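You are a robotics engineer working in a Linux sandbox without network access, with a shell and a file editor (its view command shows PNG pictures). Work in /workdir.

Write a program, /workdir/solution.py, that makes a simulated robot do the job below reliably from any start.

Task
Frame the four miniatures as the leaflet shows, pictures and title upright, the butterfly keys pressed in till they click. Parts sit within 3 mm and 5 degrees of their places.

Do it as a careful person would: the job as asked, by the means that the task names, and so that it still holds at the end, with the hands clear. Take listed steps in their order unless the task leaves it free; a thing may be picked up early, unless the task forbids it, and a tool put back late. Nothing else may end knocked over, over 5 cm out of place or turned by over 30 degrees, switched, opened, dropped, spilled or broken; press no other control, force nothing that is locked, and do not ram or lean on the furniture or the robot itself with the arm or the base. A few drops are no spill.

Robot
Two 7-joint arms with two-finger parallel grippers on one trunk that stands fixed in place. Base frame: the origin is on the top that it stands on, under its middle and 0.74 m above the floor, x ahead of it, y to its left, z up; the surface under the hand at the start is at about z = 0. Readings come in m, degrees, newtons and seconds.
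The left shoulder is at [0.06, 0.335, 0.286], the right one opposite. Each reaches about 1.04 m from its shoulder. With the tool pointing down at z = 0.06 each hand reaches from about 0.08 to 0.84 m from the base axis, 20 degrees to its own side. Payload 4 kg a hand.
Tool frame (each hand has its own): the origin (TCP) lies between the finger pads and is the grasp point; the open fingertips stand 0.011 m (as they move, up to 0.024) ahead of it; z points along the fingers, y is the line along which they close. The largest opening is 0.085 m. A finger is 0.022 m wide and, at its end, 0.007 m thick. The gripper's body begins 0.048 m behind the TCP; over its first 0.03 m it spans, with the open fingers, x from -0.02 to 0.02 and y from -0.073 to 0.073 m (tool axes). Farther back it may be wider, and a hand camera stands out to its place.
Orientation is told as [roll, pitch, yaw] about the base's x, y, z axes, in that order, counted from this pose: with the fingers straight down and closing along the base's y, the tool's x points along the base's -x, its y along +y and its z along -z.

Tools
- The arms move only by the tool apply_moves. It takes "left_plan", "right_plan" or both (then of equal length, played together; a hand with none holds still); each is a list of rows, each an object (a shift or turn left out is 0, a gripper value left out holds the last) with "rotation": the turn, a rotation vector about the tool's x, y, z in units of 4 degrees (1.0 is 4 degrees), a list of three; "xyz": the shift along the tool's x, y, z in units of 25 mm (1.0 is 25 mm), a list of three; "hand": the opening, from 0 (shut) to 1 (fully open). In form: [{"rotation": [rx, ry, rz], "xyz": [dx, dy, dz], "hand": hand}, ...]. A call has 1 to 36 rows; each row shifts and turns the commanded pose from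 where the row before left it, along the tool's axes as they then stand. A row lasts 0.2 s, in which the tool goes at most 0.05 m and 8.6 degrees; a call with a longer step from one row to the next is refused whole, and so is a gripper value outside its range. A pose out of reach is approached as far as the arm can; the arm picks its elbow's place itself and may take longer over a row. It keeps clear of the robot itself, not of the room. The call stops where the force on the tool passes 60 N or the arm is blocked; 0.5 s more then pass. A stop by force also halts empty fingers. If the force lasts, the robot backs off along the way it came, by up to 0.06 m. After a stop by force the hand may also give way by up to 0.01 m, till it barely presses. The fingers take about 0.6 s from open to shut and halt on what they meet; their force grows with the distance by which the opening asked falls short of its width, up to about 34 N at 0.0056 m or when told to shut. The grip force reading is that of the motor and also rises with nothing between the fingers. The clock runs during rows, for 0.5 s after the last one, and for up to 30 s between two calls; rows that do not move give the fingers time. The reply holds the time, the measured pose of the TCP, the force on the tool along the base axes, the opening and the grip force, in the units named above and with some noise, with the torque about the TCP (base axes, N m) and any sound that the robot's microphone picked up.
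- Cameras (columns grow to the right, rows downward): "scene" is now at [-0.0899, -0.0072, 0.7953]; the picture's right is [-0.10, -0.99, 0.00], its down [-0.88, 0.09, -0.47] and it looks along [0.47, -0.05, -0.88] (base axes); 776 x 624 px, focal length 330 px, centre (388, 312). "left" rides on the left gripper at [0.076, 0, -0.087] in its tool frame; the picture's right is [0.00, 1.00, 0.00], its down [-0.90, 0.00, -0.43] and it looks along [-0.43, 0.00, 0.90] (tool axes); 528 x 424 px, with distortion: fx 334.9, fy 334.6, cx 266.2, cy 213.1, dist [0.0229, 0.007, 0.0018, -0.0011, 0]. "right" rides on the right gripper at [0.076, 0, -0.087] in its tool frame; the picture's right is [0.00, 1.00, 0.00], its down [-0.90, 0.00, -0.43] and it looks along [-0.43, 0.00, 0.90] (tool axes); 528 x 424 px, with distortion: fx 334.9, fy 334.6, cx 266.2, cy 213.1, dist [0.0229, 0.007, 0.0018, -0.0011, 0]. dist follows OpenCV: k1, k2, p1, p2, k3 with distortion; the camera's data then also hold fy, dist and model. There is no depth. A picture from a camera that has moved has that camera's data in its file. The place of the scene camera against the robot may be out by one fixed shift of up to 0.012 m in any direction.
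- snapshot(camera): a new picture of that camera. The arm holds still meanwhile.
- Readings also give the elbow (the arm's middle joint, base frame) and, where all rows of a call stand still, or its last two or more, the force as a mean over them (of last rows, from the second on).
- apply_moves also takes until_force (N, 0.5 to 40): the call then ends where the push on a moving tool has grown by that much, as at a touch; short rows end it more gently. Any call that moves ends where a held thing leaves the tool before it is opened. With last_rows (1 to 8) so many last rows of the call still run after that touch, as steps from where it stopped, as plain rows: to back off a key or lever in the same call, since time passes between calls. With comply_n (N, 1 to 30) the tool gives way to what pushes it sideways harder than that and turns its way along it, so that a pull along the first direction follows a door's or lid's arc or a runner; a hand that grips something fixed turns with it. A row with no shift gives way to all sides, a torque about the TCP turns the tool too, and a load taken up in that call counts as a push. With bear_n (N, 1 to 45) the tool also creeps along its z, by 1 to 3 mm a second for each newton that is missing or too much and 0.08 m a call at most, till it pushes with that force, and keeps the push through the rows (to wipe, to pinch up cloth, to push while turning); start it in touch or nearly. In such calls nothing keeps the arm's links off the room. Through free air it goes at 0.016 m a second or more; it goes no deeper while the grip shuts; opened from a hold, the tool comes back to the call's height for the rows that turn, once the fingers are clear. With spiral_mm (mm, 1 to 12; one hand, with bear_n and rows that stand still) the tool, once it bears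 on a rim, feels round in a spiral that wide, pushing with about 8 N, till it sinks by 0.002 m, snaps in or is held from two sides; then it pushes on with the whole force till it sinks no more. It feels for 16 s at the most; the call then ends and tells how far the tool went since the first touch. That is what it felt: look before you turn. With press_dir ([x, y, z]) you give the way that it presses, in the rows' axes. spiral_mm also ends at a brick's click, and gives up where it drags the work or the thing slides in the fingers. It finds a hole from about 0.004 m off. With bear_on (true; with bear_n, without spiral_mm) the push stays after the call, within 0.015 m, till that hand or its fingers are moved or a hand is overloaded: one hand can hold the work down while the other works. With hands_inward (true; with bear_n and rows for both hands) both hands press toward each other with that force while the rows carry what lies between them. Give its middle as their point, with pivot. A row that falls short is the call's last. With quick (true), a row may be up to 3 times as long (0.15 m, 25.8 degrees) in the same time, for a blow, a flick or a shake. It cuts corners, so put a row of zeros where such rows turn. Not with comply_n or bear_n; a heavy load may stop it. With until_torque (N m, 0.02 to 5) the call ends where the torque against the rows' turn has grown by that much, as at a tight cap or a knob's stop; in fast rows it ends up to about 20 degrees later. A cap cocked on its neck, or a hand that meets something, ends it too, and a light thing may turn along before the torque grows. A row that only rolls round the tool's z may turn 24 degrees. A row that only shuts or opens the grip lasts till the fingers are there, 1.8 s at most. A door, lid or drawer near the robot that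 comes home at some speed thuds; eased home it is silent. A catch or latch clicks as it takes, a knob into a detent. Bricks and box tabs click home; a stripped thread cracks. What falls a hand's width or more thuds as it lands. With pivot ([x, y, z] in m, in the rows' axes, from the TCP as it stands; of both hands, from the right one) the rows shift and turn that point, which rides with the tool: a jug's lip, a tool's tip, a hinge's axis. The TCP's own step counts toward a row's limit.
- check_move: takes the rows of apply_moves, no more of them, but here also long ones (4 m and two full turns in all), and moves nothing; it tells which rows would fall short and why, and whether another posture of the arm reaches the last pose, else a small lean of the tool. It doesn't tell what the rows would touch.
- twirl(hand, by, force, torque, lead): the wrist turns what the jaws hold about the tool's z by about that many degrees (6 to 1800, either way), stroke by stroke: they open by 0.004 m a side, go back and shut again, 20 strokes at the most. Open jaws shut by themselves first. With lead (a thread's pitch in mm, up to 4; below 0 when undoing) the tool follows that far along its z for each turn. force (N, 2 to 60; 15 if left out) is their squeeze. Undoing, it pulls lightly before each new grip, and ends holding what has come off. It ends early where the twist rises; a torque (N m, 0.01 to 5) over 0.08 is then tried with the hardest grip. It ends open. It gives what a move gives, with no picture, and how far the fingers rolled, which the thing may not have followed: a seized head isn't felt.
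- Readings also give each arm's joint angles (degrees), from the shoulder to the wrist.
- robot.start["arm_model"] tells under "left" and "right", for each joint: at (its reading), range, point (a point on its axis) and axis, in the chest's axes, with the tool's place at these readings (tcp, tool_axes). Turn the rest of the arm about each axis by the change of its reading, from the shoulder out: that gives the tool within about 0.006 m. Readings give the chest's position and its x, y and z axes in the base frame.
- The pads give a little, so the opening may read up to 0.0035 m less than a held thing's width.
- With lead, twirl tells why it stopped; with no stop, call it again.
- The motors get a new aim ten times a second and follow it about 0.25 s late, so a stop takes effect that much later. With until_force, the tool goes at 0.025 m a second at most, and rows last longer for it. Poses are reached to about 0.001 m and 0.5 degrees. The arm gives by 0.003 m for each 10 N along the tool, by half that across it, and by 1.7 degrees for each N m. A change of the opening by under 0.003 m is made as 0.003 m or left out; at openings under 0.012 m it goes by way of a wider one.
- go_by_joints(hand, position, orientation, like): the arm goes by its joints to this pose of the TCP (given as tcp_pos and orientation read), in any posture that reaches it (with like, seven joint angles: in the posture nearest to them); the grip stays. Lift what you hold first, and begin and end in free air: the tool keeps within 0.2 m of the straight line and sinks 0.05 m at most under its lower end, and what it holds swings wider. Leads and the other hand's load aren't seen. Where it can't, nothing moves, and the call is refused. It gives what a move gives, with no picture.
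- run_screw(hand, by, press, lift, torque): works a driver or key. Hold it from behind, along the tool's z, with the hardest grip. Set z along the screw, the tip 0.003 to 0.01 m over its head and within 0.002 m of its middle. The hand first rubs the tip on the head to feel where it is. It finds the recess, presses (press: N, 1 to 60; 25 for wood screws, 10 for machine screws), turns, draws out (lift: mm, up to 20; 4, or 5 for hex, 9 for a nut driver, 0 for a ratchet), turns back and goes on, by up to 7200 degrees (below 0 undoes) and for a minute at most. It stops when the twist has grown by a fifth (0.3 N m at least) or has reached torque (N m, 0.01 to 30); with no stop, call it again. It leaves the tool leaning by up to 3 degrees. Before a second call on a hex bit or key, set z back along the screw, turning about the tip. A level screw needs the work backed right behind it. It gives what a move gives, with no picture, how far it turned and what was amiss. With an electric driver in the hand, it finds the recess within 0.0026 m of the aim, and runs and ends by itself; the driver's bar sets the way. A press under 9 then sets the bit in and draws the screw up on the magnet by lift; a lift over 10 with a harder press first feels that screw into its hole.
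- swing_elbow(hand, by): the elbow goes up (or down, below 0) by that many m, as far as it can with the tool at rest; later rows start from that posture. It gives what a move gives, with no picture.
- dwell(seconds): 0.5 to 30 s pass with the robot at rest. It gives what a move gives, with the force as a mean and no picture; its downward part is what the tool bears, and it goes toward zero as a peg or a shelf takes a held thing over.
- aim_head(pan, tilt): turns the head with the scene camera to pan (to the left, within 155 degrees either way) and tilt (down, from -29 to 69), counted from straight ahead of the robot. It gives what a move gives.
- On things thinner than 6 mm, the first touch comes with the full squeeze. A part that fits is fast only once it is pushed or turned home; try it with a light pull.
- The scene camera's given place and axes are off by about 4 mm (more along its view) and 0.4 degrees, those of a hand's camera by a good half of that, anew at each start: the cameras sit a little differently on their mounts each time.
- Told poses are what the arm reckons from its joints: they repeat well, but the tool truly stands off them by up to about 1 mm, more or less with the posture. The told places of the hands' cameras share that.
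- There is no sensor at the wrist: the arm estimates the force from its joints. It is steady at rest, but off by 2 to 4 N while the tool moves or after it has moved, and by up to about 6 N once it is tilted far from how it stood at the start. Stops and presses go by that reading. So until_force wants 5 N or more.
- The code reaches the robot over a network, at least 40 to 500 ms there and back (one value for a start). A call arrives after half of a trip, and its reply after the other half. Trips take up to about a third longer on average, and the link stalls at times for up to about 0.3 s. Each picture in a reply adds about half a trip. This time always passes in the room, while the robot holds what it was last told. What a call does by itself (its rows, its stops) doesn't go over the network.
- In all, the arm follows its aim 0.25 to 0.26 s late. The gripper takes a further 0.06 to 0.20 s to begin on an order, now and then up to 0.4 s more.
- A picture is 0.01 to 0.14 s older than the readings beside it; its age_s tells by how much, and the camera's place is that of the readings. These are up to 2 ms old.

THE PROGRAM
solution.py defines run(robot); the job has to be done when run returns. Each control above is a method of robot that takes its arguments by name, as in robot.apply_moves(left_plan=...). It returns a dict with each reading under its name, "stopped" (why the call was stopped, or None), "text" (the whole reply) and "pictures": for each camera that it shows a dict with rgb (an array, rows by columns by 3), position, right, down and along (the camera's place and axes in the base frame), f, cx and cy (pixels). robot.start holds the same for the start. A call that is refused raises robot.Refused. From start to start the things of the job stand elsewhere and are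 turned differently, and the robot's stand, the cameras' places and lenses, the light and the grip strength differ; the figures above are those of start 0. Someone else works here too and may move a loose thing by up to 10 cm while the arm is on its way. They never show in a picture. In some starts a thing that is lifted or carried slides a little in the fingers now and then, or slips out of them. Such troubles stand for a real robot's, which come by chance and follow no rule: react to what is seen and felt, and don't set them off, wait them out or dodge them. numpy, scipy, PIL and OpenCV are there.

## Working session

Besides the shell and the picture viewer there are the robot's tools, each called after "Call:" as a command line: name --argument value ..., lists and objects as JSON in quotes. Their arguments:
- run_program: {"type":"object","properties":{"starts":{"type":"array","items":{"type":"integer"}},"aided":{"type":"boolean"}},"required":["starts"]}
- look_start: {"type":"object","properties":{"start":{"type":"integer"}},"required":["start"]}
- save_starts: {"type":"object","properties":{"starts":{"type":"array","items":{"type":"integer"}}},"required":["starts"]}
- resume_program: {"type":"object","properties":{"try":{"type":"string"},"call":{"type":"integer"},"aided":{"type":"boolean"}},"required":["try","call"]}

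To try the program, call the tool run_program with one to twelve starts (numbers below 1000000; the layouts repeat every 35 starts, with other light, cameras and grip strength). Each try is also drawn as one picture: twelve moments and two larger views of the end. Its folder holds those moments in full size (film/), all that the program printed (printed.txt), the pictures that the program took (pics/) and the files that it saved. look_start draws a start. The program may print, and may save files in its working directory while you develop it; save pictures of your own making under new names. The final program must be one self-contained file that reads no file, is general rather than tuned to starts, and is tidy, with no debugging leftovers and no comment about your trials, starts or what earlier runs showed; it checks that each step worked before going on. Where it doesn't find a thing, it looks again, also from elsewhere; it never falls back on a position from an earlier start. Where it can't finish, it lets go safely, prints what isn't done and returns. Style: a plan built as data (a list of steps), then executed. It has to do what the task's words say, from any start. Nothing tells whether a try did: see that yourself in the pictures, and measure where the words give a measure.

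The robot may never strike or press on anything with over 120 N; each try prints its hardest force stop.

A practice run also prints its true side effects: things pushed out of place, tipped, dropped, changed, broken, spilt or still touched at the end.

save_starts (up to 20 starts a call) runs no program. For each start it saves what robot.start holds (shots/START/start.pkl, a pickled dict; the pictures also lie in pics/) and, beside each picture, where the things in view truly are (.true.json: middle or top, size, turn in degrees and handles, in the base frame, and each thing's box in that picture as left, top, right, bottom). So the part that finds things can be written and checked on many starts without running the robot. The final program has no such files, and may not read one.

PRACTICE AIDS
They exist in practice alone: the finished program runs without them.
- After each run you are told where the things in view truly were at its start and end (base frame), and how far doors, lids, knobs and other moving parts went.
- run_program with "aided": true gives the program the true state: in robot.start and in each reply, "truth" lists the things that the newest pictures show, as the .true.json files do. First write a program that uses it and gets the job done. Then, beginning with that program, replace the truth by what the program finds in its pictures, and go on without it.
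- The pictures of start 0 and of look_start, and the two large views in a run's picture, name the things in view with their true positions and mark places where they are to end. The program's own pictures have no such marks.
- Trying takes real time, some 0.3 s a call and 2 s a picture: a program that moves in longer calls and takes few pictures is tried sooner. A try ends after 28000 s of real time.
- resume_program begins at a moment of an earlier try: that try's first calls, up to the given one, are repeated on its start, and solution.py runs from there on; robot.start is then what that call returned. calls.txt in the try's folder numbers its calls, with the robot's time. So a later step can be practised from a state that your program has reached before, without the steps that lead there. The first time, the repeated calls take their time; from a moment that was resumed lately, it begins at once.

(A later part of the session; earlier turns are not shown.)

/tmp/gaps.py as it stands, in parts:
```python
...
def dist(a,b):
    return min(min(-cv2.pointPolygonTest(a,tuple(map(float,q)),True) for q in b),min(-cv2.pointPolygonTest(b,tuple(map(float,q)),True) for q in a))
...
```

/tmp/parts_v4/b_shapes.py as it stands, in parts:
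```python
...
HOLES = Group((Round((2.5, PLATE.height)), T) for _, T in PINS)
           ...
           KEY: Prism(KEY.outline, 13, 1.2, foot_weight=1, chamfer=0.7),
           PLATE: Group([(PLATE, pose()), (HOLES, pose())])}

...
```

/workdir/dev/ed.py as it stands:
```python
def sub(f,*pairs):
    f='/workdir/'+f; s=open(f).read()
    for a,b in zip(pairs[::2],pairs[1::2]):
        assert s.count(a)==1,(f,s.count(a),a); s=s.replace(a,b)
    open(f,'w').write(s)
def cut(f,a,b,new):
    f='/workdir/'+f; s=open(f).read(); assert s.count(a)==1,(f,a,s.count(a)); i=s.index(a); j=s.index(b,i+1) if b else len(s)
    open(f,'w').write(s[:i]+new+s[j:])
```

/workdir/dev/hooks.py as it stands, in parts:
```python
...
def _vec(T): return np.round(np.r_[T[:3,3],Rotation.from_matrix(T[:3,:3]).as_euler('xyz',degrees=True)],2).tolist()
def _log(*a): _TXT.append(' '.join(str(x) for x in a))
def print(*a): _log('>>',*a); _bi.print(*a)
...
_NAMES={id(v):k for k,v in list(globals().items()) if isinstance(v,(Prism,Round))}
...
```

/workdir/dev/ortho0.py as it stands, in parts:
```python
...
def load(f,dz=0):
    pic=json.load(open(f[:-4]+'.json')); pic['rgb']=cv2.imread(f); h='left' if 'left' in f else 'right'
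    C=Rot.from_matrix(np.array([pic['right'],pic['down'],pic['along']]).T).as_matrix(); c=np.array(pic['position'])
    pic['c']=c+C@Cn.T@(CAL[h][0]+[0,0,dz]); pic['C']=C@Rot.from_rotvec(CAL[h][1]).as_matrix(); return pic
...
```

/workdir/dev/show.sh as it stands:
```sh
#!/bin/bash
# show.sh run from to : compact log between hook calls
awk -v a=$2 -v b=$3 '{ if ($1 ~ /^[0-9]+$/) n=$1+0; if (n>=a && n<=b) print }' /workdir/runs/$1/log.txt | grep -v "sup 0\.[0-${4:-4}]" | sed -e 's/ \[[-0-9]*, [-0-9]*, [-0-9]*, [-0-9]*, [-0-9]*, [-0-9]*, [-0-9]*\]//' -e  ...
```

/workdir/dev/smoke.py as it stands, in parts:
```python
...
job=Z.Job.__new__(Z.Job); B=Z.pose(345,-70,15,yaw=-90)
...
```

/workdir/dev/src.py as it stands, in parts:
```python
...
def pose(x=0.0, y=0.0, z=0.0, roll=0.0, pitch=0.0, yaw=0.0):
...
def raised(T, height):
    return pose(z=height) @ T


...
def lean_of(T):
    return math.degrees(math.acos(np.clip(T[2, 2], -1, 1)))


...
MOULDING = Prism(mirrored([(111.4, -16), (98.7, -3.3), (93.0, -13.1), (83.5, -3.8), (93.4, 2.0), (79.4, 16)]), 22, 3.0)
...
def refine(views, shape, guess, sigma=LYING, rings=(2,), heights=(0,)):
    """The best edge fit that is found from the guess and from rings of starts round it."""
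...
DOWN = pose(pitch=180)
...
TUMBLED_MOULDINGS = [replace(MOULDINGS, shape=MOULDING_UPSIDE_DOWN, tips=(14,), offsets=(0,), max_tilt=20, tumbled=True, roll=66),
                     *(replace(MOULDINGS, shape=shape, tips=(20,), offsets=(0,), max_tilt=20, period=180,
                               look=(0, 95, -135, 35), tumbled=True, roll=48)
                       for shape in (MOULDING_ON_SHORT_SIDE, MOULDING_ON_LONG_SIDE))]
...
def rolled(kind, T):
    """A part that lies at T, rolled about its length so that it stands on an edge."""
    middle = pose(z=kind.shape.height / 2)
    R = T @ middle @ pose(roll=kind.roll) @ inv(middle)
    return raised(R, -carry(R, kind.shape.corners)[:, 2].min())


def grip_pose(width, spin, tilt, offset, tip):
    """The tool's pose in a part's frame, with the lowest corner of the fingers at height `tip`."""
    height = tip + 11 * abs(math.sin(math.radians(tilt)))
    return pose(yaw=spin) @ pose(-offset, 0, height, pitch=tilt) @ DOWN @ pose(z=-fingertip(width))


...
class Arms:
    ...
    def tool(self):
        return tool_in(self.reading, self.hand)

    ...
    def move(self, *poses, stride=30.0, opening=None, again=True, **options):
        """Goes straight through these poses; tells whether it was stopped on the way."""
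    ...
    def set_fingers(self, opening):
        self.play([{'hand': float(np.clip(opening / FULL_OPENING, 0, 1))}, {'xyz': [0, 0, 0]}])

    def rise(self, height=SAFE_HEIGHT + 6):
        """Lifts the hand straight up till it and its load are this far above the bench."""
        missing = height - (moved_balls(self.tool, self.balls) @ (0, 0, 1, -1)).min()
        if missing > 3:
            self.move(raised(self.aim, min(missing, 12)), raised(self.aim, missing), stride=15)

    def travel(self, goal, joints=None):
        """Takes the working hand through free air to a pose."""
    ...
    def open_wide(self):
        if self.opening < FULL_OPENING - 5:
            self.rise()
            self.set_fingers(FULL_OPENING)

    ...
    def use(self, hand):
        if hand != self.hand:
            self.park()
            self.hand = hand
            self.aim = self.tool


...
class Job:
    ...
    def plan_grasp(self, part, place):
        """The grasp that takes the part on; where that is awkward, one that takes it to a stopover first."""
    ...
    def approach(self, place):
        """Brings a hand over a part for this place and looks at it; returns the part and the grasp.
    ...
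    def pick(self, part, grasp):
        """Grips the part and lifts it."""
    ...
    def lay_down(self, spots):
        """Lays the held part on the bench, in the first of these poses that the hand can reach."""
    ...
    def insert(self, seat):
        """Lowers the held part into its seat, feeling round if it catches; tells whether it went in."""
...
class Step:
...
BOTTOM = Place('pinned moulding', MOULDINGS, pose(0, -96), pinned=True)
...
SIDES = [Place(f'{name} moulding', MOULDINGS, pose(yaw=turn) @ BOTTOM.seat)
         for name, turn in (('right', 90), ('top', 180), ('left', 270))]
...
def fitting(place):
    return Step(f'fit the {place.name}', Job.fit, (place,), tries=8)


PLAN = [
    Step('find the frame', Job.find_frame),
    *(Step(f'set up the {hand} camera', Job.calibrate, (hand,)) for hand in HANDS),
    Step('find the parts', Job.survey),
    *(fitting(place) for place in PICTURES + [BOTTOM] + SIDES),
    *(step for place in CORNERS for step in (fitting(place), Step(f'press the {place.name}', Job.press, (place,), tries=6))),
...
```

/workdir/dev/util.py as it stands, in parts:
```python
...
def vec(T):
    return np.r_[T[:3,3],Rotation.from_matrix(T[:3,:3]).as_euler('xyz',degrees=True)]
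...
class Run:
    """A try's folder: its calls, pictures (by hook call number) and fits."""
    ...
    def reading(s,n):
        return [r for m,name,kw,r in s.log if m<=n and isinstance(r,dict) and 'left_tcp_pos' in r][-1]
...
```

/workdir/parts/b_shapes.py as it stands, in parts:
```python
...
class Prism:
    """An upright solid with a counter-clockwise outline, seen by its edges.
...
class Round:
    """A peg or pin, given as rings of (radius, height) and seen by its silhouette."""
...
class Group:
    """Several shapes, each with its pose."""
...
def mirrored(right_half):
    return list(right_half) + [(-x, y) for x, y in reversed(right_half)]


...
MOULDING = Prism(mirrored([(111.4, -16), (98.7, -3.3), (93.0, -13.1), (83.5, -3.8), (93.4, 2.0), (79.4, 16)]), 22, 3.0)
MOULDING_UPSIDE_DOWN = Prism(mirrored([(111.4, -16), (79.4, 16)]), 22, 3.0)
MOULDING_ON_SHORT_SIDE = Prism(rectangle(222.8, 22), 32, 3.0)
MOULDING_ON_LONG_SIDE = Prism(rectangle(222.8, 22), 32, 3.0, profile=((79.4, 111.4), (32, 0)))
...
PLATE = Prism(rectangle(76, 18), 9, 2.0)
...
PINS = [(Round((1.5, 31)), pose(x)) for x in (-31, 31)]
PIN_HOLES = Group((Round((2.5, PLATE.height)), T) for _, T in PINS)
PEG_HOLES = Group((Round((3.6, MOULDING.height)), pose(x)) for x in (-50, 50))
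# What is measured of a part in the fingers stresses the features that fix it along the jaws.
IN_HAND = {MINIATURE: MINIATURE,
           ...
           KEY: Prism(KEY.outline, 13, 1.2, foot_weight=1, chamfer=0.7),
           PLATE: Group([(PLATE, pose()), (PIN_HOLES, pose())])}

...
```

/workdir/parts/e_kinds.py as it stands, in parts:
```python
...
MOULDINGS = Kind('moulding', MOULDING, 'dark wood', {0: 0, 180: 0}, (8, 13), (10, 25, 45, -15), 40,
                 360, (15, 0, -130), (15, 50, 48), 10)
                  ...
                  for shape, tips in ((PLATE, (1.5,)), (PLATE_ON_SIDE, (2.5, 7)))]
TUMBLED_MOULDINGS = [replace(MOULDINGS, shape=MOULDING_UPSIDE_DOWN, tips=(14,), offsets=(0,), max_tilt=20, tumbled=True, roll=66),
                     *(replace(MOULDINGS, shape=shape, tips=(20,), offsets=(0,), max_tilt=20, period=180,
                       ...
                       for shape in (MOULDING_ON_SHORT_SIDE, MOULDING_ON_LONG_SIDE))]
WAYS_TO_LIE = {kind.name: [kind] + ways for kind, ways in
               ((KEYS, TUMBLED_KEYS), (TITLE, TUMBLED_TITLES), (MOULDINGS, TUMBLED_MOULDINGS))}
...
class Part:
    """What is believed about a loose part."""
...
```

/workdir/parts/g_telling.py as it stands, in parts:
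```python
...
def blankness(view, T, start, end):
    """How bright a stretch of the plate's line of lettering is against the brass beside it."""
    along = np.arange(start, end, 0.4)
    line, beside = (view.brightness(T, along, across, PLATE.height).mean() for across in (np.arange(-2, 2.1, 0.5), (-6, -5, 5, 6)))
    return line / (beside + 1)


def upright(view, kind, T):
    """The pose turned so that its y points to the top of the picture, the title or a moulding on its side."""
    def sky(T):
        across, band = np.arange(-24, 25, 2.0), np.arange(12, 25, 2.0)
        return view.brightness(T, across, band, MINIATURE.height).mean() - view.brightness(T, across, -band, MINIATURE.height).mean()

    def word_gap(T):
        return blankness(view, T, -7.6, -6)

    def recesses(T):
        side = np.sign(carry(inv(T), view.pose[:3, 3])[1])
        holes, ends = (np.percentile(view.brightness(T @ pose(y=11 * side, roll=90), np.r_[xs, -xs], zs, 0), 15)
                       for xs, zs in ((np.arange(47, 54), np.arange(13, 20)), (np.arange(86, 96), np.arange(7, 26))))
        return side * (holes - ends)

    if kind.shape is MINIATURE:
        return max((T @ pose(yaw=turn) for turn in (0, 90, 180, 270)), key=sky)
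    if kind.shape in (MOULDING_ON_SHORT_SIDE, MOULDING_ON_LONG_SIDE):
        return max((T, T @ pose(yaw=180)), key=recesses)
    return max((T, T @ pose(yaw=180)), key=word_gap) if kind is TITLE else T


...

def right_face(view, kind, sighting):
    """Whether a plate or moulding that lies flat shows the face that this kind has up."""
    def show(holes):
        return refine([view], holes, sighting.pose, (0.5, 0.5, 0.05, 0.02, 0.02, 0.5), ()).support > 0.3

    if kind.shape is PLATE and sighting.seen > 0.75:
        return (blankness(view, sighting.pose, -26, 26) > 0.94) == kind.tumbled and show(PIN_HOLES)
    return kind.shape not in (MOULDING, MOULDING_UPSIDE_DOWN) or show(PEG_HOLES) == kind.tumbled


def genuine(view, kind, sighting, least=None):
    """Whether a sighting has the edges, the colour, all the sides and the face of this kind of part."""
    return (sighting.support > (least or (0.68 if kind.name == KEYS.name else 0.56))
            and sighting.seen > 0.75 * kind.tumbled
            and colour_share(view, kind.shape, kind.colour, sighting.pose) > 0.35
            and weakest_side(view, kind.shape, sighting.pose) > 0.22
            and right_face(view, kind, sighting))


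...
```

Call:
run_program --starts '[3,8,9,16,17,19]' --aided true

```text
start 3: the program ran to its end; ended at 563 s after 193 calls; force stops 0; side effects: none; picture: runs/016_start3/film.png
truly, at the start (base frame, m): green miniature painting middle [0.51, 0.181, 0.006], turned 91.0 degrees; yellow miniature painting middle [0.239, -0.057, 0.006], turned -90.0 degrees; red miniature painting middle [0.468, -0.046, 0.006], turned 1.0 degrees; blue miniature painting middle [0.434, 0.356, 0.006], turned -151.0 degrees; pinned moulding middle [0.243, -0.275, 0.016], turned 3.0 degrees; moulding middle [0.208, 0.458, 0.011], turned 41.0 degrees; moulding middle [0.402, -0.182, 0.011], turned 6.0 degrees; moulding middle [0.516, 0.343, 0.011], turned -95.0 degrees; title plate middle [0.611, -0.21, 0.005], turned 1.0 degrees; butterfly key middle [0.1, 0.215, 0.007], turned 139.0 degrees; butterfly key middle [0.095, 0.132, 0.007], turned -159.0 degrees; butterfly key middle [0.354, 0.479, 0.007], turned 39.0 degrees; butterfly key middle [0.438, 0.537, 0.007], turned 157.0 degrees; frame back middle [0.345, 0.13, 0.015], turned -90.0 degrees; leaflet middle [0.67, 0.161, 0.133], turned -90.0 degrees; shut pencil case middle [0.365, 0.685, 0.017], turned -82.0 degrees
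truly, at the end (base frame, m): green miniature painting middle [0.51, 0.181, 0.006], turned 91.0 degrees; yellow miniature painting middle [0.227, -0.043, 0.006], turned -88.0 degrees; red miniature painting middle [0.468, -0.046, 0.006], turned 1.0 degrees; blue miniature painting middle [0.434, 0.356, 0.006], turned -151.0 degrees; pinned moulding middle [0.249, 0.131, 0.031], turned -90.0 degrees; moulding middle [0.441, 0.13, 0.026], turned 90.0 degrees; moulding middle [0.211, 0.012, 0.022], turned 118.0 degrees; moulding middle [0.344, 0.034, 0.026], turned 0.0 degrees; title plate middle [0.611, -0.21, 0.005], turned 1.0 degrees; butterfly key middle [0.1, 0.215, 0.007], turned 139.0 degrees; butterfly key middle [0.095, 0.132, 0.007], turned -159.0 degrees; butterfly key middle [0.354, 0.479, 0.007], turned 39.0 degrees; butterfly key middle [0.438, 0.537, 0.007], turned 157.0 degrees; shut pencil case middle [0.365, 0.685, 0.017], turned -82.0 degrees; sketchbook middle [0.355, -0.765, 0.009], turned -85.0 degrees
upset [223.7, -215.31, 14.62, -66.0, 0.0, 60.0]
upset: the moulding slipped out of the fingers
upset [395.0, -120.24, 14.62, 66.0, 0.0, 0.0]
upset: the moulding slipped out of the fingers
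upset [223.7, 464.69, 14.62, -66.0, 0.0, 60.0]
fit the top moulding: the moulding is no longer where it was
The miniatures are framed.
calls 193 sim 562.4 real 989

start 8: the program ran to its end; ended at 463 s after 165 calls; force stops 0; side effects: none; picture: runs/016_start8/film.png
truly, at the start (base frame, m): green miniature painting middle [0.325, 0.11, 0.006], turned 139.0 degrees; yellow miniature painting middle [0.299, -0.363, 0.006], turned 43.0 degrees; red miniature painting middle [0.446, -0.361, 0.006], turned -47.0 degrees; blue miniature painting middle [0.177, 0.118, 0.006], turned 66.0 degrees; pinned moulding middle [0.358, -0.461, 0.016], turned 0.0 degrees; moulding middle [0.366, 0.201, 0.011], turned -2.0 degrees; moulding middle [0.188, -0.223, 0.011], turned 0.0 degrees; moulding middle [0.427, 0.278, 0.011], turned 5.0 degrees; title plate middle [0.393, -0.237, 0.005], turned 5.0 degrees; butterfly key middle [0.152, 0.034, 0.007], turned 112.0 degrees; butterfly key middle [0.396, 0.119, 0.007], turned -156.0 degrees; butterfly key middle [0.192, -0.109, 0.007], turned -127.0 degrees; butterfly key middle [0.386, 0.386, 0.007], turned -68.0 degrees; leaflet middle [0.64, -0.13, 0.133], turned -84.0 degrees; frame back middle [0.345, -0.07, 0.015], turned -90.0 degrees; shut pencil case middle [0.365, 0.485, 0.017], turned -82.0 degrees
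truly, at the end (base frame, m): green miniature painting middle [0.288, 0.127, 0.006], turned 123.0 degrees; yellow miniature painting middle [0.299, -0.363, 0.006], turned 43.0 degrees; red miniature painting middle [0.446, -0.361, 0.006], turned -47.0 degrees; blue miniature painting middle [0.177, 0.118, 0.006], turned 66.0 degrees; pinned moulding middle [0.249, -0.07, 0.031], turned -90.0 degrees; moulding middle [0.338, 0.073, 0.016], turned -1.0 degrees; moulding middle [0.345, -0.167, 0.026], turned 0.0 degrees; moulding middle [0.427, 0.278, 0.011], turned 5.0 degrees; title plate middle [0.393, -0.237, 0.005], turned 5.0 degrees; butterfly key middle [0.152, 0.034, 0.007], turned 112.0 degrees; butterfly key middle [0.395, 0.12, 0.007], turned -156.0 degrees; butterfly key middle [0.192, -0.109, 0.007], turned -127.0 degrees; butterfly key middle [0.386, 0.386, 0.007], turned -68.0 degrees; sketchbook middle [0.355, -0.625, 0.009], turned -95.0 degrees; shut pencil case middle [0.365, 0.485, 0.017], turned -82.0 degrees
upset [223.7, -405.32, 14.62, -66.0, 0.0, 120.0]
upset: the arm cannot get there
upset [249.95, 229.66, 14.62, 66.0, 0.0, 90.0]
upset: the moulding slipped out of the fingers
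upset: the moulding slipped out of the fingers
Not done: upset; over; fit the top moulding
calls 165 sim 462.6 real 864

start 9: the program ran to its end; ended at 389 s after 144 calls; force stops 0; side effects: none; picture: runs/016_start9/film.png
truly, at the start (base frame, m): green miniature painting middle [0.567, 0.258, 0.006], turned -37.0 degrees; yellow miniature painting middle [0.388, -0.245, 0.006], turned 91.0 degrees; red miniature painting middle [0.276, -0.254, 0.006], turned 60.0 degrees; blue miniature painting middle [0.418, 0.344, 0.006], turned 104.0 degrees; pinned moulding middle [0.296, -0.458, 0.016], turned -174.0 degrees; moulding middle [0.124, 0.152, 0.011], turned 174.0 degrees; moulding middle [0.268, -0.369, 0.011], turned 2.0 degrees; moulding middle [0.306, 0.246, 0.011], turned 10.0 degrees; title plate middle [0.468, -0.405, 0.005], turned 66.0 degrees; butterfly key middle [0.287, 0.104, 0.007], turned -69.0 degrees; butterfly key middle [0.496, -0.101, 0.007], turned 12.0 degrees; butterfly key middle [0.169, -0.013, 0.007], turned -38.0 degrees; butterfly key middle [0.143, 0.253, 0.007], turned -136.0 degrees; shut pencil case middle [0.365, 0.485, 0.017], turned -82.0 degrees; brush tin middle [0.688, 0.517, 0.101], turned -90.0 degrees; leaflet middle [0.65, -0.067, 0.133], turned -96.0 degrees
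truly, at the end (base frame, m): green miniature painting middle [0.567, 0.258, 0.006], turned -37.0 degrees; yellow miniature painting middle [0.388, -0.245, 0.006], turned 91.0 degrees; red miniature painting middle [0.276, -0.254, 0.006], turned 60.0 degrees; blue miniature painting middle [0.418, 0.344, 0.006], turned 104.0 degrees; pinned moulding middle [0.249, -0.07, 0.031], turned -90.0 degrees; moulding middle [0.441, -0.07, 0.026], turned 90.0 degrees; moulding middle [0.267, -0.36, 0.011], turned 150.0 degrees; moulding middle [0.345, -0.166, 0.026], turned 0.0 degrees; title plate middle [0.468, -0.405, 0.005], turned 66.0 degrees; butterfly key middle [0.287, 0.104, 0.007], turned -69.0 degrees; butterfly key middle [0.496, -0.101, 0.007], turned 12.0 degrees; butterfly key middle [0.169, -0.013, 0.007], turned -38.0 degrees; butterfly key middle [0.143, 0.253, 0.007], turned -136.0 degrees; sketchbook middle [0.355, -0.625, 0.009], turned -95.0 degrees; shut pencil case middle [0.365, 0.485, 0.017], turned -82.0 degrees
upset: the fingers met something beside the moulding
upset [350.0, -470.17, 0.0, 0.0, 0.0, 180.0]
upset [305.0, 249.83, 0.0, 0.0, 0.0, 0.0]
upset [265.02, -361.47, 14.62, -66.0, 0.0, 150.0]
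The miniatures are framed.
calls 144 sim 389.1 real 750

start 16: the program ran to its end; ended at 404 s after 157 calls; force stops 0; side effects: none; picture: runs/016_start16/film.png
truly, at the start (base frame, m): green miniature painting middle [0.241, 0.394, 0.006], turned -7.0 degrees; yellow miniature painting middle [0.52, 0.3, 0.006], turned -161.0 degrees; red miniature painting middle [0.506, 0.082, 0.006], turned 2.0 degrees; blue miniature painting middle [0.449, 0.517, 0.006], turned 158.0 degrees; pinned moulding middle [0.4, -0.184, 0.016], turned 1.0 degrees; moulding middle [0.078, 0.494, 0.011], turned -172.0 degrees; moulding middle [0.198, -0.059, 0.011], turned 139.0 degrees; moulding middle [0.444, 0.645, 0.011], turned -14.0 degrees; title plate middle [0.534, -0.084, 0.005], turned -77.0 degrees; butterfly key middle [0.513, 0.379, 0.007], turned 75.0 degrees; butterfly key middle [0.122, 0.179, 0.007], turned 161.0 degrees; butterfly key middle [0.147, 0.119, 0.007], turned -138.0 degrees; butterfly key middle [0.351, 0.458, 0.007], turned 44.0 degrees; frame back middle [0.345, 0.23, 0.015], turned -90.0 degrees; leaflet middle [0.669, 0.23, 0.133], turned -90.0 degrees; sketchbook middle [0.355, -0.325, 0.009], turned -95.0 degrees
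truly, at the end (base frame, m): green miniature painting middle [0.241, 0.394, 0.006], turned -7.0 degrees; yellow miniature painting middle [0.52, 0.3, 0.006], turned -161.0 degrees; red miniature painting middle [0.506, 0.082, 0.006], turned 2.0 degrees; blue miniature painting middle [0.449, 0.517, 0.006], turned 158.0 degrees; pinned moulding middle [0.249, 0.23, 0.031], turned -90.0 degrees; moulding middle [0.078, 0.494, 0.011], turned -172.0 degrees; moulding middle [0.441, 0.23, 0.026], turned 90.0 degrees; moulding middle [0.345, 0.134, 0.026], turned 0.0 degrees; title plate middle [0.534, -0.084, 0.005], turned -77.0 degrees; butterfly key middle [0.513, 0.379, 0.007], turned 75.0 degrees; butterfly key middle [0.122, 0.179, 0.007], turned 161.0 degrees; butterfly key middle [0.147, 0.119, 0.007], turned -138.0 degrees; butterfly key middle [0.351, 0.458, 0.007], turned 44.0 degrees; sketchbook middle [0.355, -0.665, 0.009], turned -85.0 degrees; shut pencil case middle [0.365, 0.785, 0.017], turned -82.0 degrees
upset [395.0, -180.41, 14.62, -66.0, 0.0, 0.0]
upset: the fingers met something beside the moulding
upset [305.0, 639.68, 14.62, 66.0, 0.0, 0.0]
upset [223.7, -45.34, 14.62, -66.0, 0.0, 120.0]
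The miniatures are framed.
calls 157 sim 403.7 real 753

start 17: the program ran to its end; ended at 521 s after 182 calls; force stops 0; side effects: none; picture: runs/016_start17/film.png
truly, at the start (base frame, m): green miniature painting middle [0.126, 0.0, 0.006], turned 133.0 degrees; yellow miniature painting middle [0.296, -0.285, 0.006], turned -58.0 degrees; red miniature painting middle [0.514, -0.004, 0.006], turned -106.0 degrees; blue miniature painting middle [0.292, 0.38, 0.006], turned 18.0 degrees; pinned moulding middle [0.635, -0.445, 0.016], turned 51.0 degrees; moulding middle [0.391, 0.207, 0.011], turned 25.0 degrees; moulding middle [0.346, -0.422, 0.011], turned 22.0 degrees; moulding middle [0.335, 0.305, 0.011], turned 0.0 degrees; title plate middle [0.397, -0.289, 0.005], turned -115.0 degrees; butterfly key middle [0.322, 0.099, 0.007], turned 26.0 degrees; butterfly key middle [0.244, 0.095, 0.007], turned 133.0 degrees; butterfly key middle [0.117, 0.179, 0.007], turned -162.0 degrees; butterfly key middle [0.403, 0.111, 0.007], turned 178.0 degrees; frame back middle [0.345, -0.07, 0.015], turned -90.0 degrees; leaflet middle [0.671, -0.064, 0.133], turned -90.0 degrees; shut pencil case middle [0.365, 0.485, 0.017], turned -82.0 degrees
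truly, at the end (base frame, m): green miniature painting middle [0.126, 0.0, 0.006], turned 133.0 degrees; yellow miniature painting middle [0.296, -0.285, 0.006], turned -58.0 degrees; red miniature painting middle [0.514, -0.004, 0.006], turned -106.0 degrees; blue miniature painting middle [0.292, 0.38, 0.006], turned 18.0 degrees; pinned moulding middle [0.248, -0.07, 0.031], turned -90.0 degrees; moulding middle [0.441, -0.07, 0.026], turned 90.0 degrees; moulding middle [0.299, -0.375, 0.011], turned 23.0 degrees; moulding middle [0.345, -0.166, 0.026], turned 0.0 degrees; title plate middle [0.397, -0.289, 0.005], turned -115.0 degrees; butterfly key middle [0.322, 0.099, 0.007], turned 26.0 degrees; butterfly key middle [0.244, 0.095, 0.007], turned 133.0 degrees; butterfly key middle [0.117, 0.179, 0.007], turned -162.0 degrees; butterfly key middle [0.403, 0.111, 0.007], turned 178.0 degrees; sketchbook middle [0.355, -0.625, 0.009], turned -95.0 degrees; shut pencil case middle [0.365, 0.485, 0.017], turned -82.0 degrees
upset: there is no room to lay the moulding down
upset [434.98, -361.25, 14.62, -66.0, 0.0, -150.0]
fit the pinned moulding: the moulding slipped out of the fingers
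upset [260.0, 290.05, 0.0, 0.0, 0.0, 0.0]
upset [389.98, 201.35, 14.62, -66.0, 0.0, -30.0]
The miniatures are framed.
calls 182 sim 520.7 real 946

start 19: the program ran to its end; ended at 153 s after 42 calls; force stops 0; side effects: none; picture: runs/016_start19/film.png
truly, at the start (base frame, m): green miniature painting middle [0.378, 0.146, 0.006], turned 157.0 degrees; yellow miniature painting middle [0.198, -0.271, 0.006], turned -1.0 degrees; red miniature painting middle [0.498, -0.281, 0.006], turned -48.0 degrees; blue miniature painting middle [0.483, 0.2, 0.006], turned 102.0 degrees; pinned moulding middle [0.347, -0.345, 0.016], turned 111.0 degrees; moulding middle [0.269, 0.247, 0.011], turned 2.0 degrees; moulding middle [0.602, -0.461, 0.011], turned 103.0 degrees; moulding middle [0.338, 0.325, 0.011], turned -9.0 degrees; title plate middle [0.505, -0.044, 0.005], turned 124.0 degrees; butterfly key middle [0.211, 0.19, 0.007], turned -153.0 degrees; butterfly key middle [0.483, 0.128, 0.007], turned 28.0 degrees; butterfly key middle [0.112, 0.222, 0.007], turned -48.0 degrees; butterfly key middle [0.279, 0.13, 0.007], turned -3.0 degrees; frame back middle [0.345, -0.07, 0.015], turned -90.0 degrees; leaflet middle [0.669, -0.07, 0.133], turned -90.0 degrees; shut pencil case middle [0.365, 0.485, 0.017], turned -82.0 degrees
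truly, at the end (base frame, m): green miniature painting middle [0.378, 0.146, 0.006], turned 157.0 degrees; yellow miniature painting middle [0.198, -0.271, 0.006], turned -1.0 degrees; red miniature painting middle [0.498, -0.281, 0.006], turned -48.0 degrees; blue miniature painting middle [0.483, 0.2, 0.006], turned 102.0 degrees; pinned moulding middle [0.333, -0.431, 0.016], turned -74.0 degrees; moulding middle [0.269, 0.247, 0.011], turned 2.0 degrees; moulding middle [0.602, -0.461, 0.011], turned 103.0 degrees; moulding middle [0.338, 0.325, 0.011], turned -9.0 degrees; title plate middle [0.505, -0.044, 0.005], turned 124.0 degrees; butterfly key middle [0.211, 0.19, 0.007], turned -153.0 degrees; butterfly key middle [0.483, 0.128, 0.007], turned 28.0 degrees; butterfly key middle [0.112, 0.222, 0.007], turned -48.0 degrees; butterfly key middle [0.279, 0.13, 0.007], turned -3.0 degrees; sketchbook middle [0.355, -0.625, 0.009], turned -95.0 degrees; shut pencil case middle [0.365, 0.485, 0.017], turned -82.0 degrees
upset: the fingers met something beside the moulding
upset: the moulding slipped out of the fingers
Not done: upset; fit the pinned moulding; upset; fit the right moulding; upset; over; fit the top moulding
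calls 42 sim 153.0 real 271
```

```bash
cd /workdir && cat > /tmp/story.py <<'E'
import sys,re; sys.path.insert(0,'/workdir/dev')
from util import *
for name in sys.argv[1:]:
    R=Run(name); txt=open(R.dir+'/log.txt').read().split('\n'); n=0; print('==',name)
    for line in txt:
        m=re.match(r'(\d+) ',line)
        if m: n=int(m.group(1))
        if line.startswith('>>'):
            r=R.reading(n); kw=[kw for m,nm,kw,_ in R.log if m<=n and nm!='snapshot'][-1]; h=kw.get('hand') or ('left' if 'left_plan' in kw else 'right'); p=np.array(r[h+'_tcp_pos'])
            nxt=[(m,x) for m,nm,kw,x in R.log if m>n and nm=='snapshot']; res=''
            for m,x in nxt[:3]:
                ts=[t for t in x.get('truth',[]) if 'mould' in t['name'] and math.dist(t['centre'][:2],p[:2])<0.15]
                if ts: t=min(ts,key=lambda t:math.dist(t['centre'][:2],p[:2])); res=(m,t['centre'],t['yaw'],t['tilt']); break
            print(n,line[3:120],'->',res)
E
python3 /tmp/story.py 016_start{3,8,9,16,17,19}
```

```text
== 016_start3
38 laid moulding MOULDING True [223.7, -215.31, 0.0, 0.0, 0.0, 60.0] True -> (44, [0.23, -0.199, 0.016], 95.0, 0)
38 upset [223.7, -215.31, 14.62, -66.0, 0.0, 60.0] -> (44, [0.23, -0.199, 0.016], 95.0, 0)
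74 upset: the moulding slipped out of the fingers -> 
105 laid moulding MOULDING True [395.0, -120.24, 0.0, 0.0, 0.0, 0.0] False -> (110, [0.394, -0.114, 0.011], 0.0, 0)
105 upset [395.0, -120.24, 14.62, 66.0, 0.0, 0.0] -> (110, [0.394, -0.114, 0.011], 0.0, 0)
138 upset: the moulding slipped out of the fingers -> (141, [0.208, 0.46, 0.011], 37.0, 0)
158 laid moulding MOULDING True [223.7, 464.69, 0.0, 0.0, 0.0, 60.0] False -> (163, [0.222, 0.463, 0.011], 55.0, 0)
158 upset [223.7, 464.69, 14.62, -66.0, 0.0, 60.0] -> (163, [0.222, 0.463, 0.011], 55.0, 0)
171 fit the top moulding: the moulding is no longer where it was -> (175, [0.216, 0.514, 0.011], 55.0, 0)
193 The miniatures are framed. -> 
== 016_start8
44 laid moulding MOULDING True [223.7, -405.32, 0.0, 0.0, 0.0, 120.0] False -> (49, [0.222, -0.402, 0.016], 130.0, 0)
44 upset [223.7, -405.32, 14.62, -66.0, 0.0, 120.0] -> (49, [0.222, -0.402, 0.016], 130.0, 0)
92 upset: the arm cannot get there -> (98, [0.276, 0.235, 0.011], -82.0, 0)
113 laid moulding MOULDING True [249.95, 229.66, 0.0, 0.0, 0.0, 90.0] False -> (118, [0.245, 0.231, 0.011], 84.0, 0)
113 upset [249.95, 229.66, 14.62, 66.0, 0.0, 90.0] -> (118, [0.245, 0.231, 0.011], 84.0, 0)
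148 upset: the moulding slipped out of the fingers -> (151, [0.249, 0.233, 0.011], 87.0, 0)
163 upset: the moulding slipped out of the fingers -> 
165 Not done: upset; over; fit the top moulding -> 
== 016_start9
33 upset: the fingers met something beside the moulding -> (37, [0.222, -0.453, 0.016], -174.0, 0)
51 laid moulding MOULDING True [350.0, -470.17, 0.0, 0.0, 0.0, 180.0] False -> (55, [0.35, -0.47, 0.016], -180.0, 0)
51 upset [350.0, -470.17, 0.0, 0.0, 0.0, 180.0] -> (55, [0.35, -0.47, 0.016], -180.0, 0)
84 laid moulding MOULDING True [305.0, 249.83, 0.0, 0.0, 0.0, 0.0] False -> (88, [0.305, 0.251, 0.011], 0.0, 0)
84 upset [305.0, 249.83, 0.0, 0.0, 0.0, 0.0] -> (88, [0.305, 0.251, 0.011], 0.0, 0)
118 laid moulding MOULDING True [265.02, -361.47, 0.0, 0.0, 0.0, 150.0] False -> (123, [0.267, -0.36, 0.011], 150.0, 0)
118 upset [265.02, -361.47, 14.62, -66.0, 0.0, 150.0] -> (123, [0.267, -0.36, 0.011], 150.0, 0)
144 The miniatures are framed. -> 
== 016_start16
42 laid moulding MOULDING True [395.0, -180.41, 0.0, 0.0, 0.0, 0.0] False -> (48, [0.395, -0.181, 0.016], 0.0, 0)
42 upset [395.0, -180.41, 14.62, -66.0, 0.0, 0.0] -> (48, [0.395, -0.181, 0.016], 0.0, 0)
74 upset: the fingers met something beside the moulding -> (78, [0.361, 0.641, 0.011], -13.0, 0)
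95 laid moulding MOULDING True [305.0, 639.68, 0.0, 0.0, 0.0, 0.0] True -> (101, [0.294, 0.648, 0.011], 16.0, 0)
95 upset [305.0, 639.68, 14.62, 66.0, 0.0, 0.0] -> (101, [0.294, 0.648, 0.011], 16.0, 0)
132 laid moulding MOULDING True [223.7, -45.34, 0.0, 0.0, 0.0, 120.0] False -> (137, [0.232, -0.042, 0.011], 120.0, 0)
132 upset [223.7, -45.34, 14.62, -66.0, 0.0, 120.0] -> (137, [0.232, -0.042, 0.011], 120.0, 0)
157 The miniatures are framed. -> 
== 016_start17
37 upset: there is no room to lay the moulding down -> 
42 laid moulding MOULDING True [485.0, -389.95, 0.0, 0.0, 0.0, 90.0] False -> (46, [0.485, -0.39, 0.016], 90.0, 0)
66 laid moulding MOULDING True [434.98, -361.25, 0.0, 0.0, 0.0, -150.0] False -> (71, [0.435, -0.36, 0.016], -152.0, 0)
66 upset [434.98, -361.25, 14.62, -66.0, 0.0, -150.0] -> (71, [0.435, -0.36, 0.016], -152.0, 0)
80 fit the pinned moulding: the moulding slipped out of the fingers -> (83, [0.433, -0.356, 0.016], -150.0, 0)
112 laid moulding MOULDING True [260.0, 290.05, 0.0, 0.0, 0.0, 0.0] False -> (116, [0.26, 0.291, 0.011], 0.0, 0)
112 upset [260.0, 290.05, 0.0, 0.0, 0.0, 0.0] -> (116, [0.26, 0.291, 0.011], 0.0, 0)
152 laid moulding MOULDING True [389.98, 201.35, 0.0, 0.0, 0.0, -30.0] False -> (157, [0.389, 0.2, 0.011], -30.0, 0)
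152 upset [389.98, 201.35, 14.62, -66.0, 0.0, -30.0] -> (157, [0.389, 0.2, 0.011], -30.0, 0)
182 The miniatures are framed. -> 
== 016_start19
25 upset: the fingers met something beside the moulding -> (29, [0.414, -0.413, 0.016], 110.0, 0)
41 upset: the moulding slipped out of the fingers -> 
42 Not done: upset; fit the pinned moulding; upset; fit the right moulding; upset; over; fit the top moulding -> 
```

```bash
cd /workdir && dev/show.sh 016_start16 33 43 9 | cut -c1-150; dev/show.sh 016_start17 60 67 9 | cut -c1-150;  dev/show.sh 016_start17 146 153 9 | cut -c1-150; dev/show.sh 016_start8 86 93 9 | cut -c1-150; dev/show.sh 016_start17 33 38 9 | cut -c1-150; python3 - <<'E'
import sys; sys.path.insert(0,'dev')
from util import *
for w in (32,):
    print(vec(rolled(replace(TUMBLED_MOULDINGS[0],shape=MOULDING,roll=-66),pose(395,-180))@grip_pose(32,0,0,0,14)@DOWN))
E
```

```text
33 apply r t 96.1 [399.8,-184.1,36.9] [0,0,0.7] F [-1.0,-1.1,-0.7] w 31.9 39.4 
34 apply r t 97.7 [400.0,-184.1,97.4] [0,0,0.7] F [-0.8,0.7,-1.7] w 31.9 40.0 
35 go_by r t 99.5 [405.7,-188.7,107.3] [-14.0,6.6,0.1] F [-0.2,0,-1.0] w 31.9 40.2 
36 go_by r t 101.0 [402.3,-189.3,101.1] [-30.4,9.7,-2.0] F [-0.3,-2.5,-0.7] w 31.9 39.9 
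37 go_by r t 102.5 [399.1,-177.1,103.4] [-48.1,8.2,-3.2] F [0.6,-1.9,-1.1] w 31.9 39.4 
38 go_by r t 104.4 [394.9,-146.6,89.4] [-66.1,-0.1,0.1] F [-0.7,-2.9,0.1] w 31.9 39.4 
39 apply r t 105.1 [394.6,-146.3,60.3] [-66.1,-0.1,0.2] F [0,-1.9,0.5] w 31.9 39.2 
40 apply r {uf6} t 108.0 [394.6,-146.6,32.6] [-65.9,0,0.1] F [-2.0,-0.7,0.9] w 31.9 39.6 touch 
41 apply r t 109.2 [394.7,-148.2,34.8] [-65.8,0,0.1] F [-1.9,-4.0,4.1] w 36.0 0.0 
42 apply r t 110.3 [394.6,-114.8,46.9] [-65.8,0,0.1] F [-1.3,-1.0,-0.3] w 37.1 0.0 
>> laid moulding MOULDING True [395.0,-180.41,0,0,0,0.0] False
>> upset [395.0,-180.41,14.62,-66.0,0,0.0]
43 apply r t 111.7 [394.9,-115.0,103.7] [-65.8,0,0.2] F [-1.4,-1.7,-0.5] w 37.1 0.0 
60 go_by r t 182.7 [426.7,-389.1,104.1] [-40.3,-30.6,-175.6] F [2.8,1.1,-1.9] w 31.9 20.9 
61 go_by r t 184.8 [436.5,-388.1,105.8] [-56.5,-15.7,-163.2] F [2.1,1.4,-1.8] w 31.9 20.8 
62 go_by r t 186.9 [449.3,-394.7,90.7] [-66.5,4.0,-159.2] F [2.8,2.0,-1.8] w 31.9 20.8 
63 apply r t 188.1 [449.0,-393.9,60.3] [-66.2,4.1,-159.1] F [2.4,1.9,-1.5] w 31.9 20.8 
64 apply r {uf6} t 191.2 [449.7,-394.2,34.0] [-66.2,4.1,-159.1] F [1.7,1.8,1.1] w 31.9 21.3 touch 
65 apply r t 192.8 [449.0,-392.8,36.0] [-66.1,3.9,-159.1] F [0.3,3.7,2.8] w 36.1 0.1 
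66 apply r t 194.4 [459.3,-424.6,48.1] [-66.1,4.0,-159.1] F [2.7,1.0,-0.7] w 37.2 0.1 
>> laid moulding MOULDING True [434.98,-361.25,0,0,0,-150.0] False
>> upset [434.98,-361.25,14.62,-66.0,0,-150.0]
67 apply r t 195.9 [460.2,-423.9,104.0] [-66.1,4.1,-159.1] F [1.7,1.2,-0.4] w 37.2 0.0 
146 go_by l t 424.0 [376.1,237.8,107.6] [0,-15.9,-167.3] F [0.3,1.1,-0.3] w 31.9 20.7 
147 go_by l t 426.6 [362.1,238.4,101.8] [18.6,-27.7,174.0] F [-2.7,0.2,-0.8] w 31.9 21.2 
148 go_by l t 430.9 [406.4,231.1,89.5] [66.0,0.1,150.0] F [-3.4,2.7,-1.5] w 31.9 20.7 
149 apply l t 431.9 [407.0,231.0,59.4] [66.1,0.1,150.0] F [-5.3,1.7,0.6] w 31.9 20.7 
150 apply l {uf6} t 435.0 [406.4,230.9,32.7] [65.8,0.1,150.0] F [-2.6,2.3,2.5] w 31.9 20.7 touch 
151 apply l t 436.5 [405.7,229.8,34.8] [65.9,0,149.9] F [-4.7,0.5,5.5] w 36.1 0.0 
152 apply l t 438.1 [422.7,259.3,47.7] [65.8,0.1,150.0] F [-3.9,1.8,-0.3] w 37.2 0.0 
>> laid moulding MOULDING True [389.98,201.35,0,0,0,-30.0] False
>> upset [389.98,201.35,14.62,-66.0,0,-30.0]
153 apply l t 439.6 [422.4,258.4,103.0] [65.8,0.1,150.0] F [-3.4,1.9,0.8] w 37.2 0.0 
86 go_by r t 232.5 [317.6,70.1,104.9] [47.7,-28.6,-81.9] F [0.2,-0.3,-2.8] w 32.0 28.4 
87 go_by r t 235.1 [234.1,226.5,90.0] [66.5,3.9,-80.6] F [-1.3,-0.5,-2.5] w 32.0 28.4 
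88 apply r t 235.9 [234.3,226.6,60.6] [66.6,3.9,-80.6] F [-1.6,-1.0,-1.3] w 32.0 28.8 
89 apply r {uf6} t 238.8 [235.2,226.5,34.1] [66.9,3.3,-80.7] F [-0.8,0.2,1.2] w 32.0 27.9 touch 
90 apply r t 240.0 [235.8,226.8,35.7] [66.2,4.0,-80.8] F [1.3,-0.5,2.8] w 36.3 0.0 
91 apply r t 241.0 [223.3,224.2,38.7] [66.2,3.9,-80.8] F [-1.4,-1.7,-1.9] w 37.1 0.0 
92 apply r t 241.8 [222.3,224.4,38.8] [66.2,3.9,-80.8] F [-2.0,-1.4,-1.5] w 37.1 0.1 
>> upset: the arm cannot get there
93 apply r t 243.4 [222.4,223.2,104.2] [66.2,3.9,-80.8] F [-0.7,-2.1,-0.9] w 37.1 0.0 
33 go_by r t 115.8 [660.3,-413.4,164.0] [0.1,-10.3,-129.2] F [0.4,-0.9,-2.0] w 85.1 0.0 
34 apply r t 117.4 [636.7,-442.9,74.5] [-0.1,-10.0,-129.1] F [0.2,-0.7,0.7] w 45.2 0.0 
35 apply r {uf8.0} t 120.9 [636.7,-442.0,39.3] [-0.1,-10.0,-129.1] F [-0.3,-0.3,0.4] w 45.2 0.0 
36 apply r t 122.5 [636.8,-441.9,39.6] [-0.1,-10.0,-129.1] F [-0.5,-0.2,0.4] w 31.9 21.0 
37 apply r t 124.2 [637.1,-442.4,98.8] [-0.1,-10.0,-129.1] F [0.2,0,-2.3] w 31.9 21.2 
>> upset: there is no room to lay the moulding down
38 go_by r t 127.8 [484.8,-386.0,99.6] [-0.1,-10.0,-90.0] F [0.5,-0.3,-0.8] w 31.9 20.6 
[ 395.   -156.16   29.71  -66.      0.      0.  ]
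```

```bash
cd /workdir && python3 - <<'E'
import sys; sys.path.insert(0,'dev')
from ed import *
sub('parts/b_shapes.py',
'''PIN_HOLES = Group((Round((2.5, PLATE.height)), T) for _, T in PINS)
PEG_HOLES = Group((Round((3.6, MOULDING.height)), pose(x)) for x in (-50, 50))
''','''HOLES = Group((Round((2.5, PLATE.height)), T) for _, T in PINS)
''','(PIN_HOLES, pose())','(HOLES, pose())',
'''MOULDING_UPSIDE_DOWN = Prism(mirrored([(111.4, -16), (79.4, 16)]), 22, 3.0)
''','')
cut('parts/g_telling.py','def right_face(','def genuine(','''def right_face(view, kind, sighting):
    """Whether a flat plate shows its holes, and its lettering or its bare back as this kind does."""
    return (kind.shape is not PLATE or sighting.seen < 0.75
            or (blankness(view, sighting.pose, -26, 26) > 0.94) == kind.tumbled
            and refine([view], HOLES, sighting.pose, (0.5, 0.5, 0.05, 0.02, 0.02, 0.5), ()).support > 0.3)


''')
sub('parts/g_telling.py','if kind.shape in (MOULDING_ON_SHORT_SIDE, MOULDING_ON_LONG_SIDE):','if kind in TUMBLED_MOULDINGS:')
cut('parts/e_kinds.py','TUMBLED_MOULDINGS = [','WAYS_TO_LIE =','''TUMBLED_MOULDINGS = [replace(MOULDINGS, shape=shape, tips=(17,), offsets=(0,), max_tilt=20, period=180, look=(0, 95, -135, 35),
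                             tumbled=True, roll=48) for shape in (MOULDING_ON_SHORT_SIDE, MOULDING_ON_LONG_SIDE)]
''')
E
cat > dev/x_mould.py <<'E'
# dev: lets mouldings fall onto their sides, so that the program has to roll them upright
def _upset(job,place,roll):
    arms=job.arms
    for i in range(4):
        part,_=job.approach(place)
        if part.kind.tumbled: print('on side',_NAMES[id(part.kind.shape)]); return
        kind=part.kind; part.kind=replace(MOULDINGS,tips=(10,),offsets=(0,),max_tilt=0,tumbled=True,roll=roll*(70,60,78,66)[i]/66); TUMBLED_MOULDINGS.append(part.kind)
        try:
            grasp=job.plan_grasp(part,place)
            arms.use(grasp.hand); arms.open_wide(); arms.travel(part.pose@grasp.tool@pose(*MOULDINGS.look))
            job.check_before_grip=lambda part:None
            try: job.pick(part,grasp)
            finally: del job.check_before_grip
        finally: TUMBLED_MOULDINGS.pop(); part.kind=kind
        arms.load=(kind,arms.load[1])
        T=grasp.stopover
        if lean_of(T)<5: job.lay_down([T]); continue
        arms.travel(raised(T@grasp.tool,60)); arms.move(raised(T@grasp.tool,(45,45,35,55)[i]))
        arms.load=None; job.loose.append(Part(kind,pose(*T[:2,3]),lost=True))
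        arms.set_fingers(70); arms.move(arms.aim@pose(z=-25)); arms.rise()
        print('let fall',_vec(T))
PLAN[4:]=[Step('upset',_upset,(BOTTOM,-66),2),fitting(BOTTOM),Step('upset',_upset,(SIDES[0],66),2),fitting(SIDES[0]),
          Step('upset',_upset,(SIDES[1],-66),2),fitting(SIDES[1])]
_att=Job.attempt
def _attempt(job,step): return _att(job,step) or step.title=='upset'
Job.attempt=_attempt
_ld=Job.lay_down
def _lay(job,spots):
    k=job.arms.load[0]; _ld(job,spots); _log('>> laid',k.name,_NAMES.get(id(k.shape)),k.tumbled,_vec(job.loose[-1].pose),job.loose[-1].lost)
Job.lay_down=_lay
E
python3 dev/build.py && python3 dev/build.py dev x_mould.py && python3 dev/smoke.py | grep -v " top$" | cut -c1-150 | tail -6
```

```text
1638 lines
1724 lines
moulding 32 right cost 8 [ 205. -344.    8.   48.    0.   60.] 0.4s bench 0.0 [  1.  28.   9.  42.  14.  80.  91. 123.]
moulding 32 right cost 10 [ 205. -344.    8.   48.    0.   60.] 0.4s bench 0.0 [ 28.   1.  42.   9.  80.  14. 123.  91.]
moulding 32 right cost 8 [170. -70.   0.   0.   0.  90.] 6.7s bench 0.0 [ 15.  15.  34.  34.  70.  70. 163. 163.]
moulding 32 right cost 8 [ 205. -344.    8.   48.    0.   60.] 0.4s bench 0.0 [  1.  28.   9.  42.  14.  80.  91. 123.]
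moulding 32 right cost 10 [ 205. -344.    8.   48.    0.   60.] 0.4s bench 0.0 [ 28.   1.  42.   9.  80.  14. 123.  91.]
moulding 32 right cost 8 [170. -70.   0.   0.   0.  90.] 6.7s bench 0.0 [ 15.  15.  34.  34.  70.  70. 163. 163.]
```

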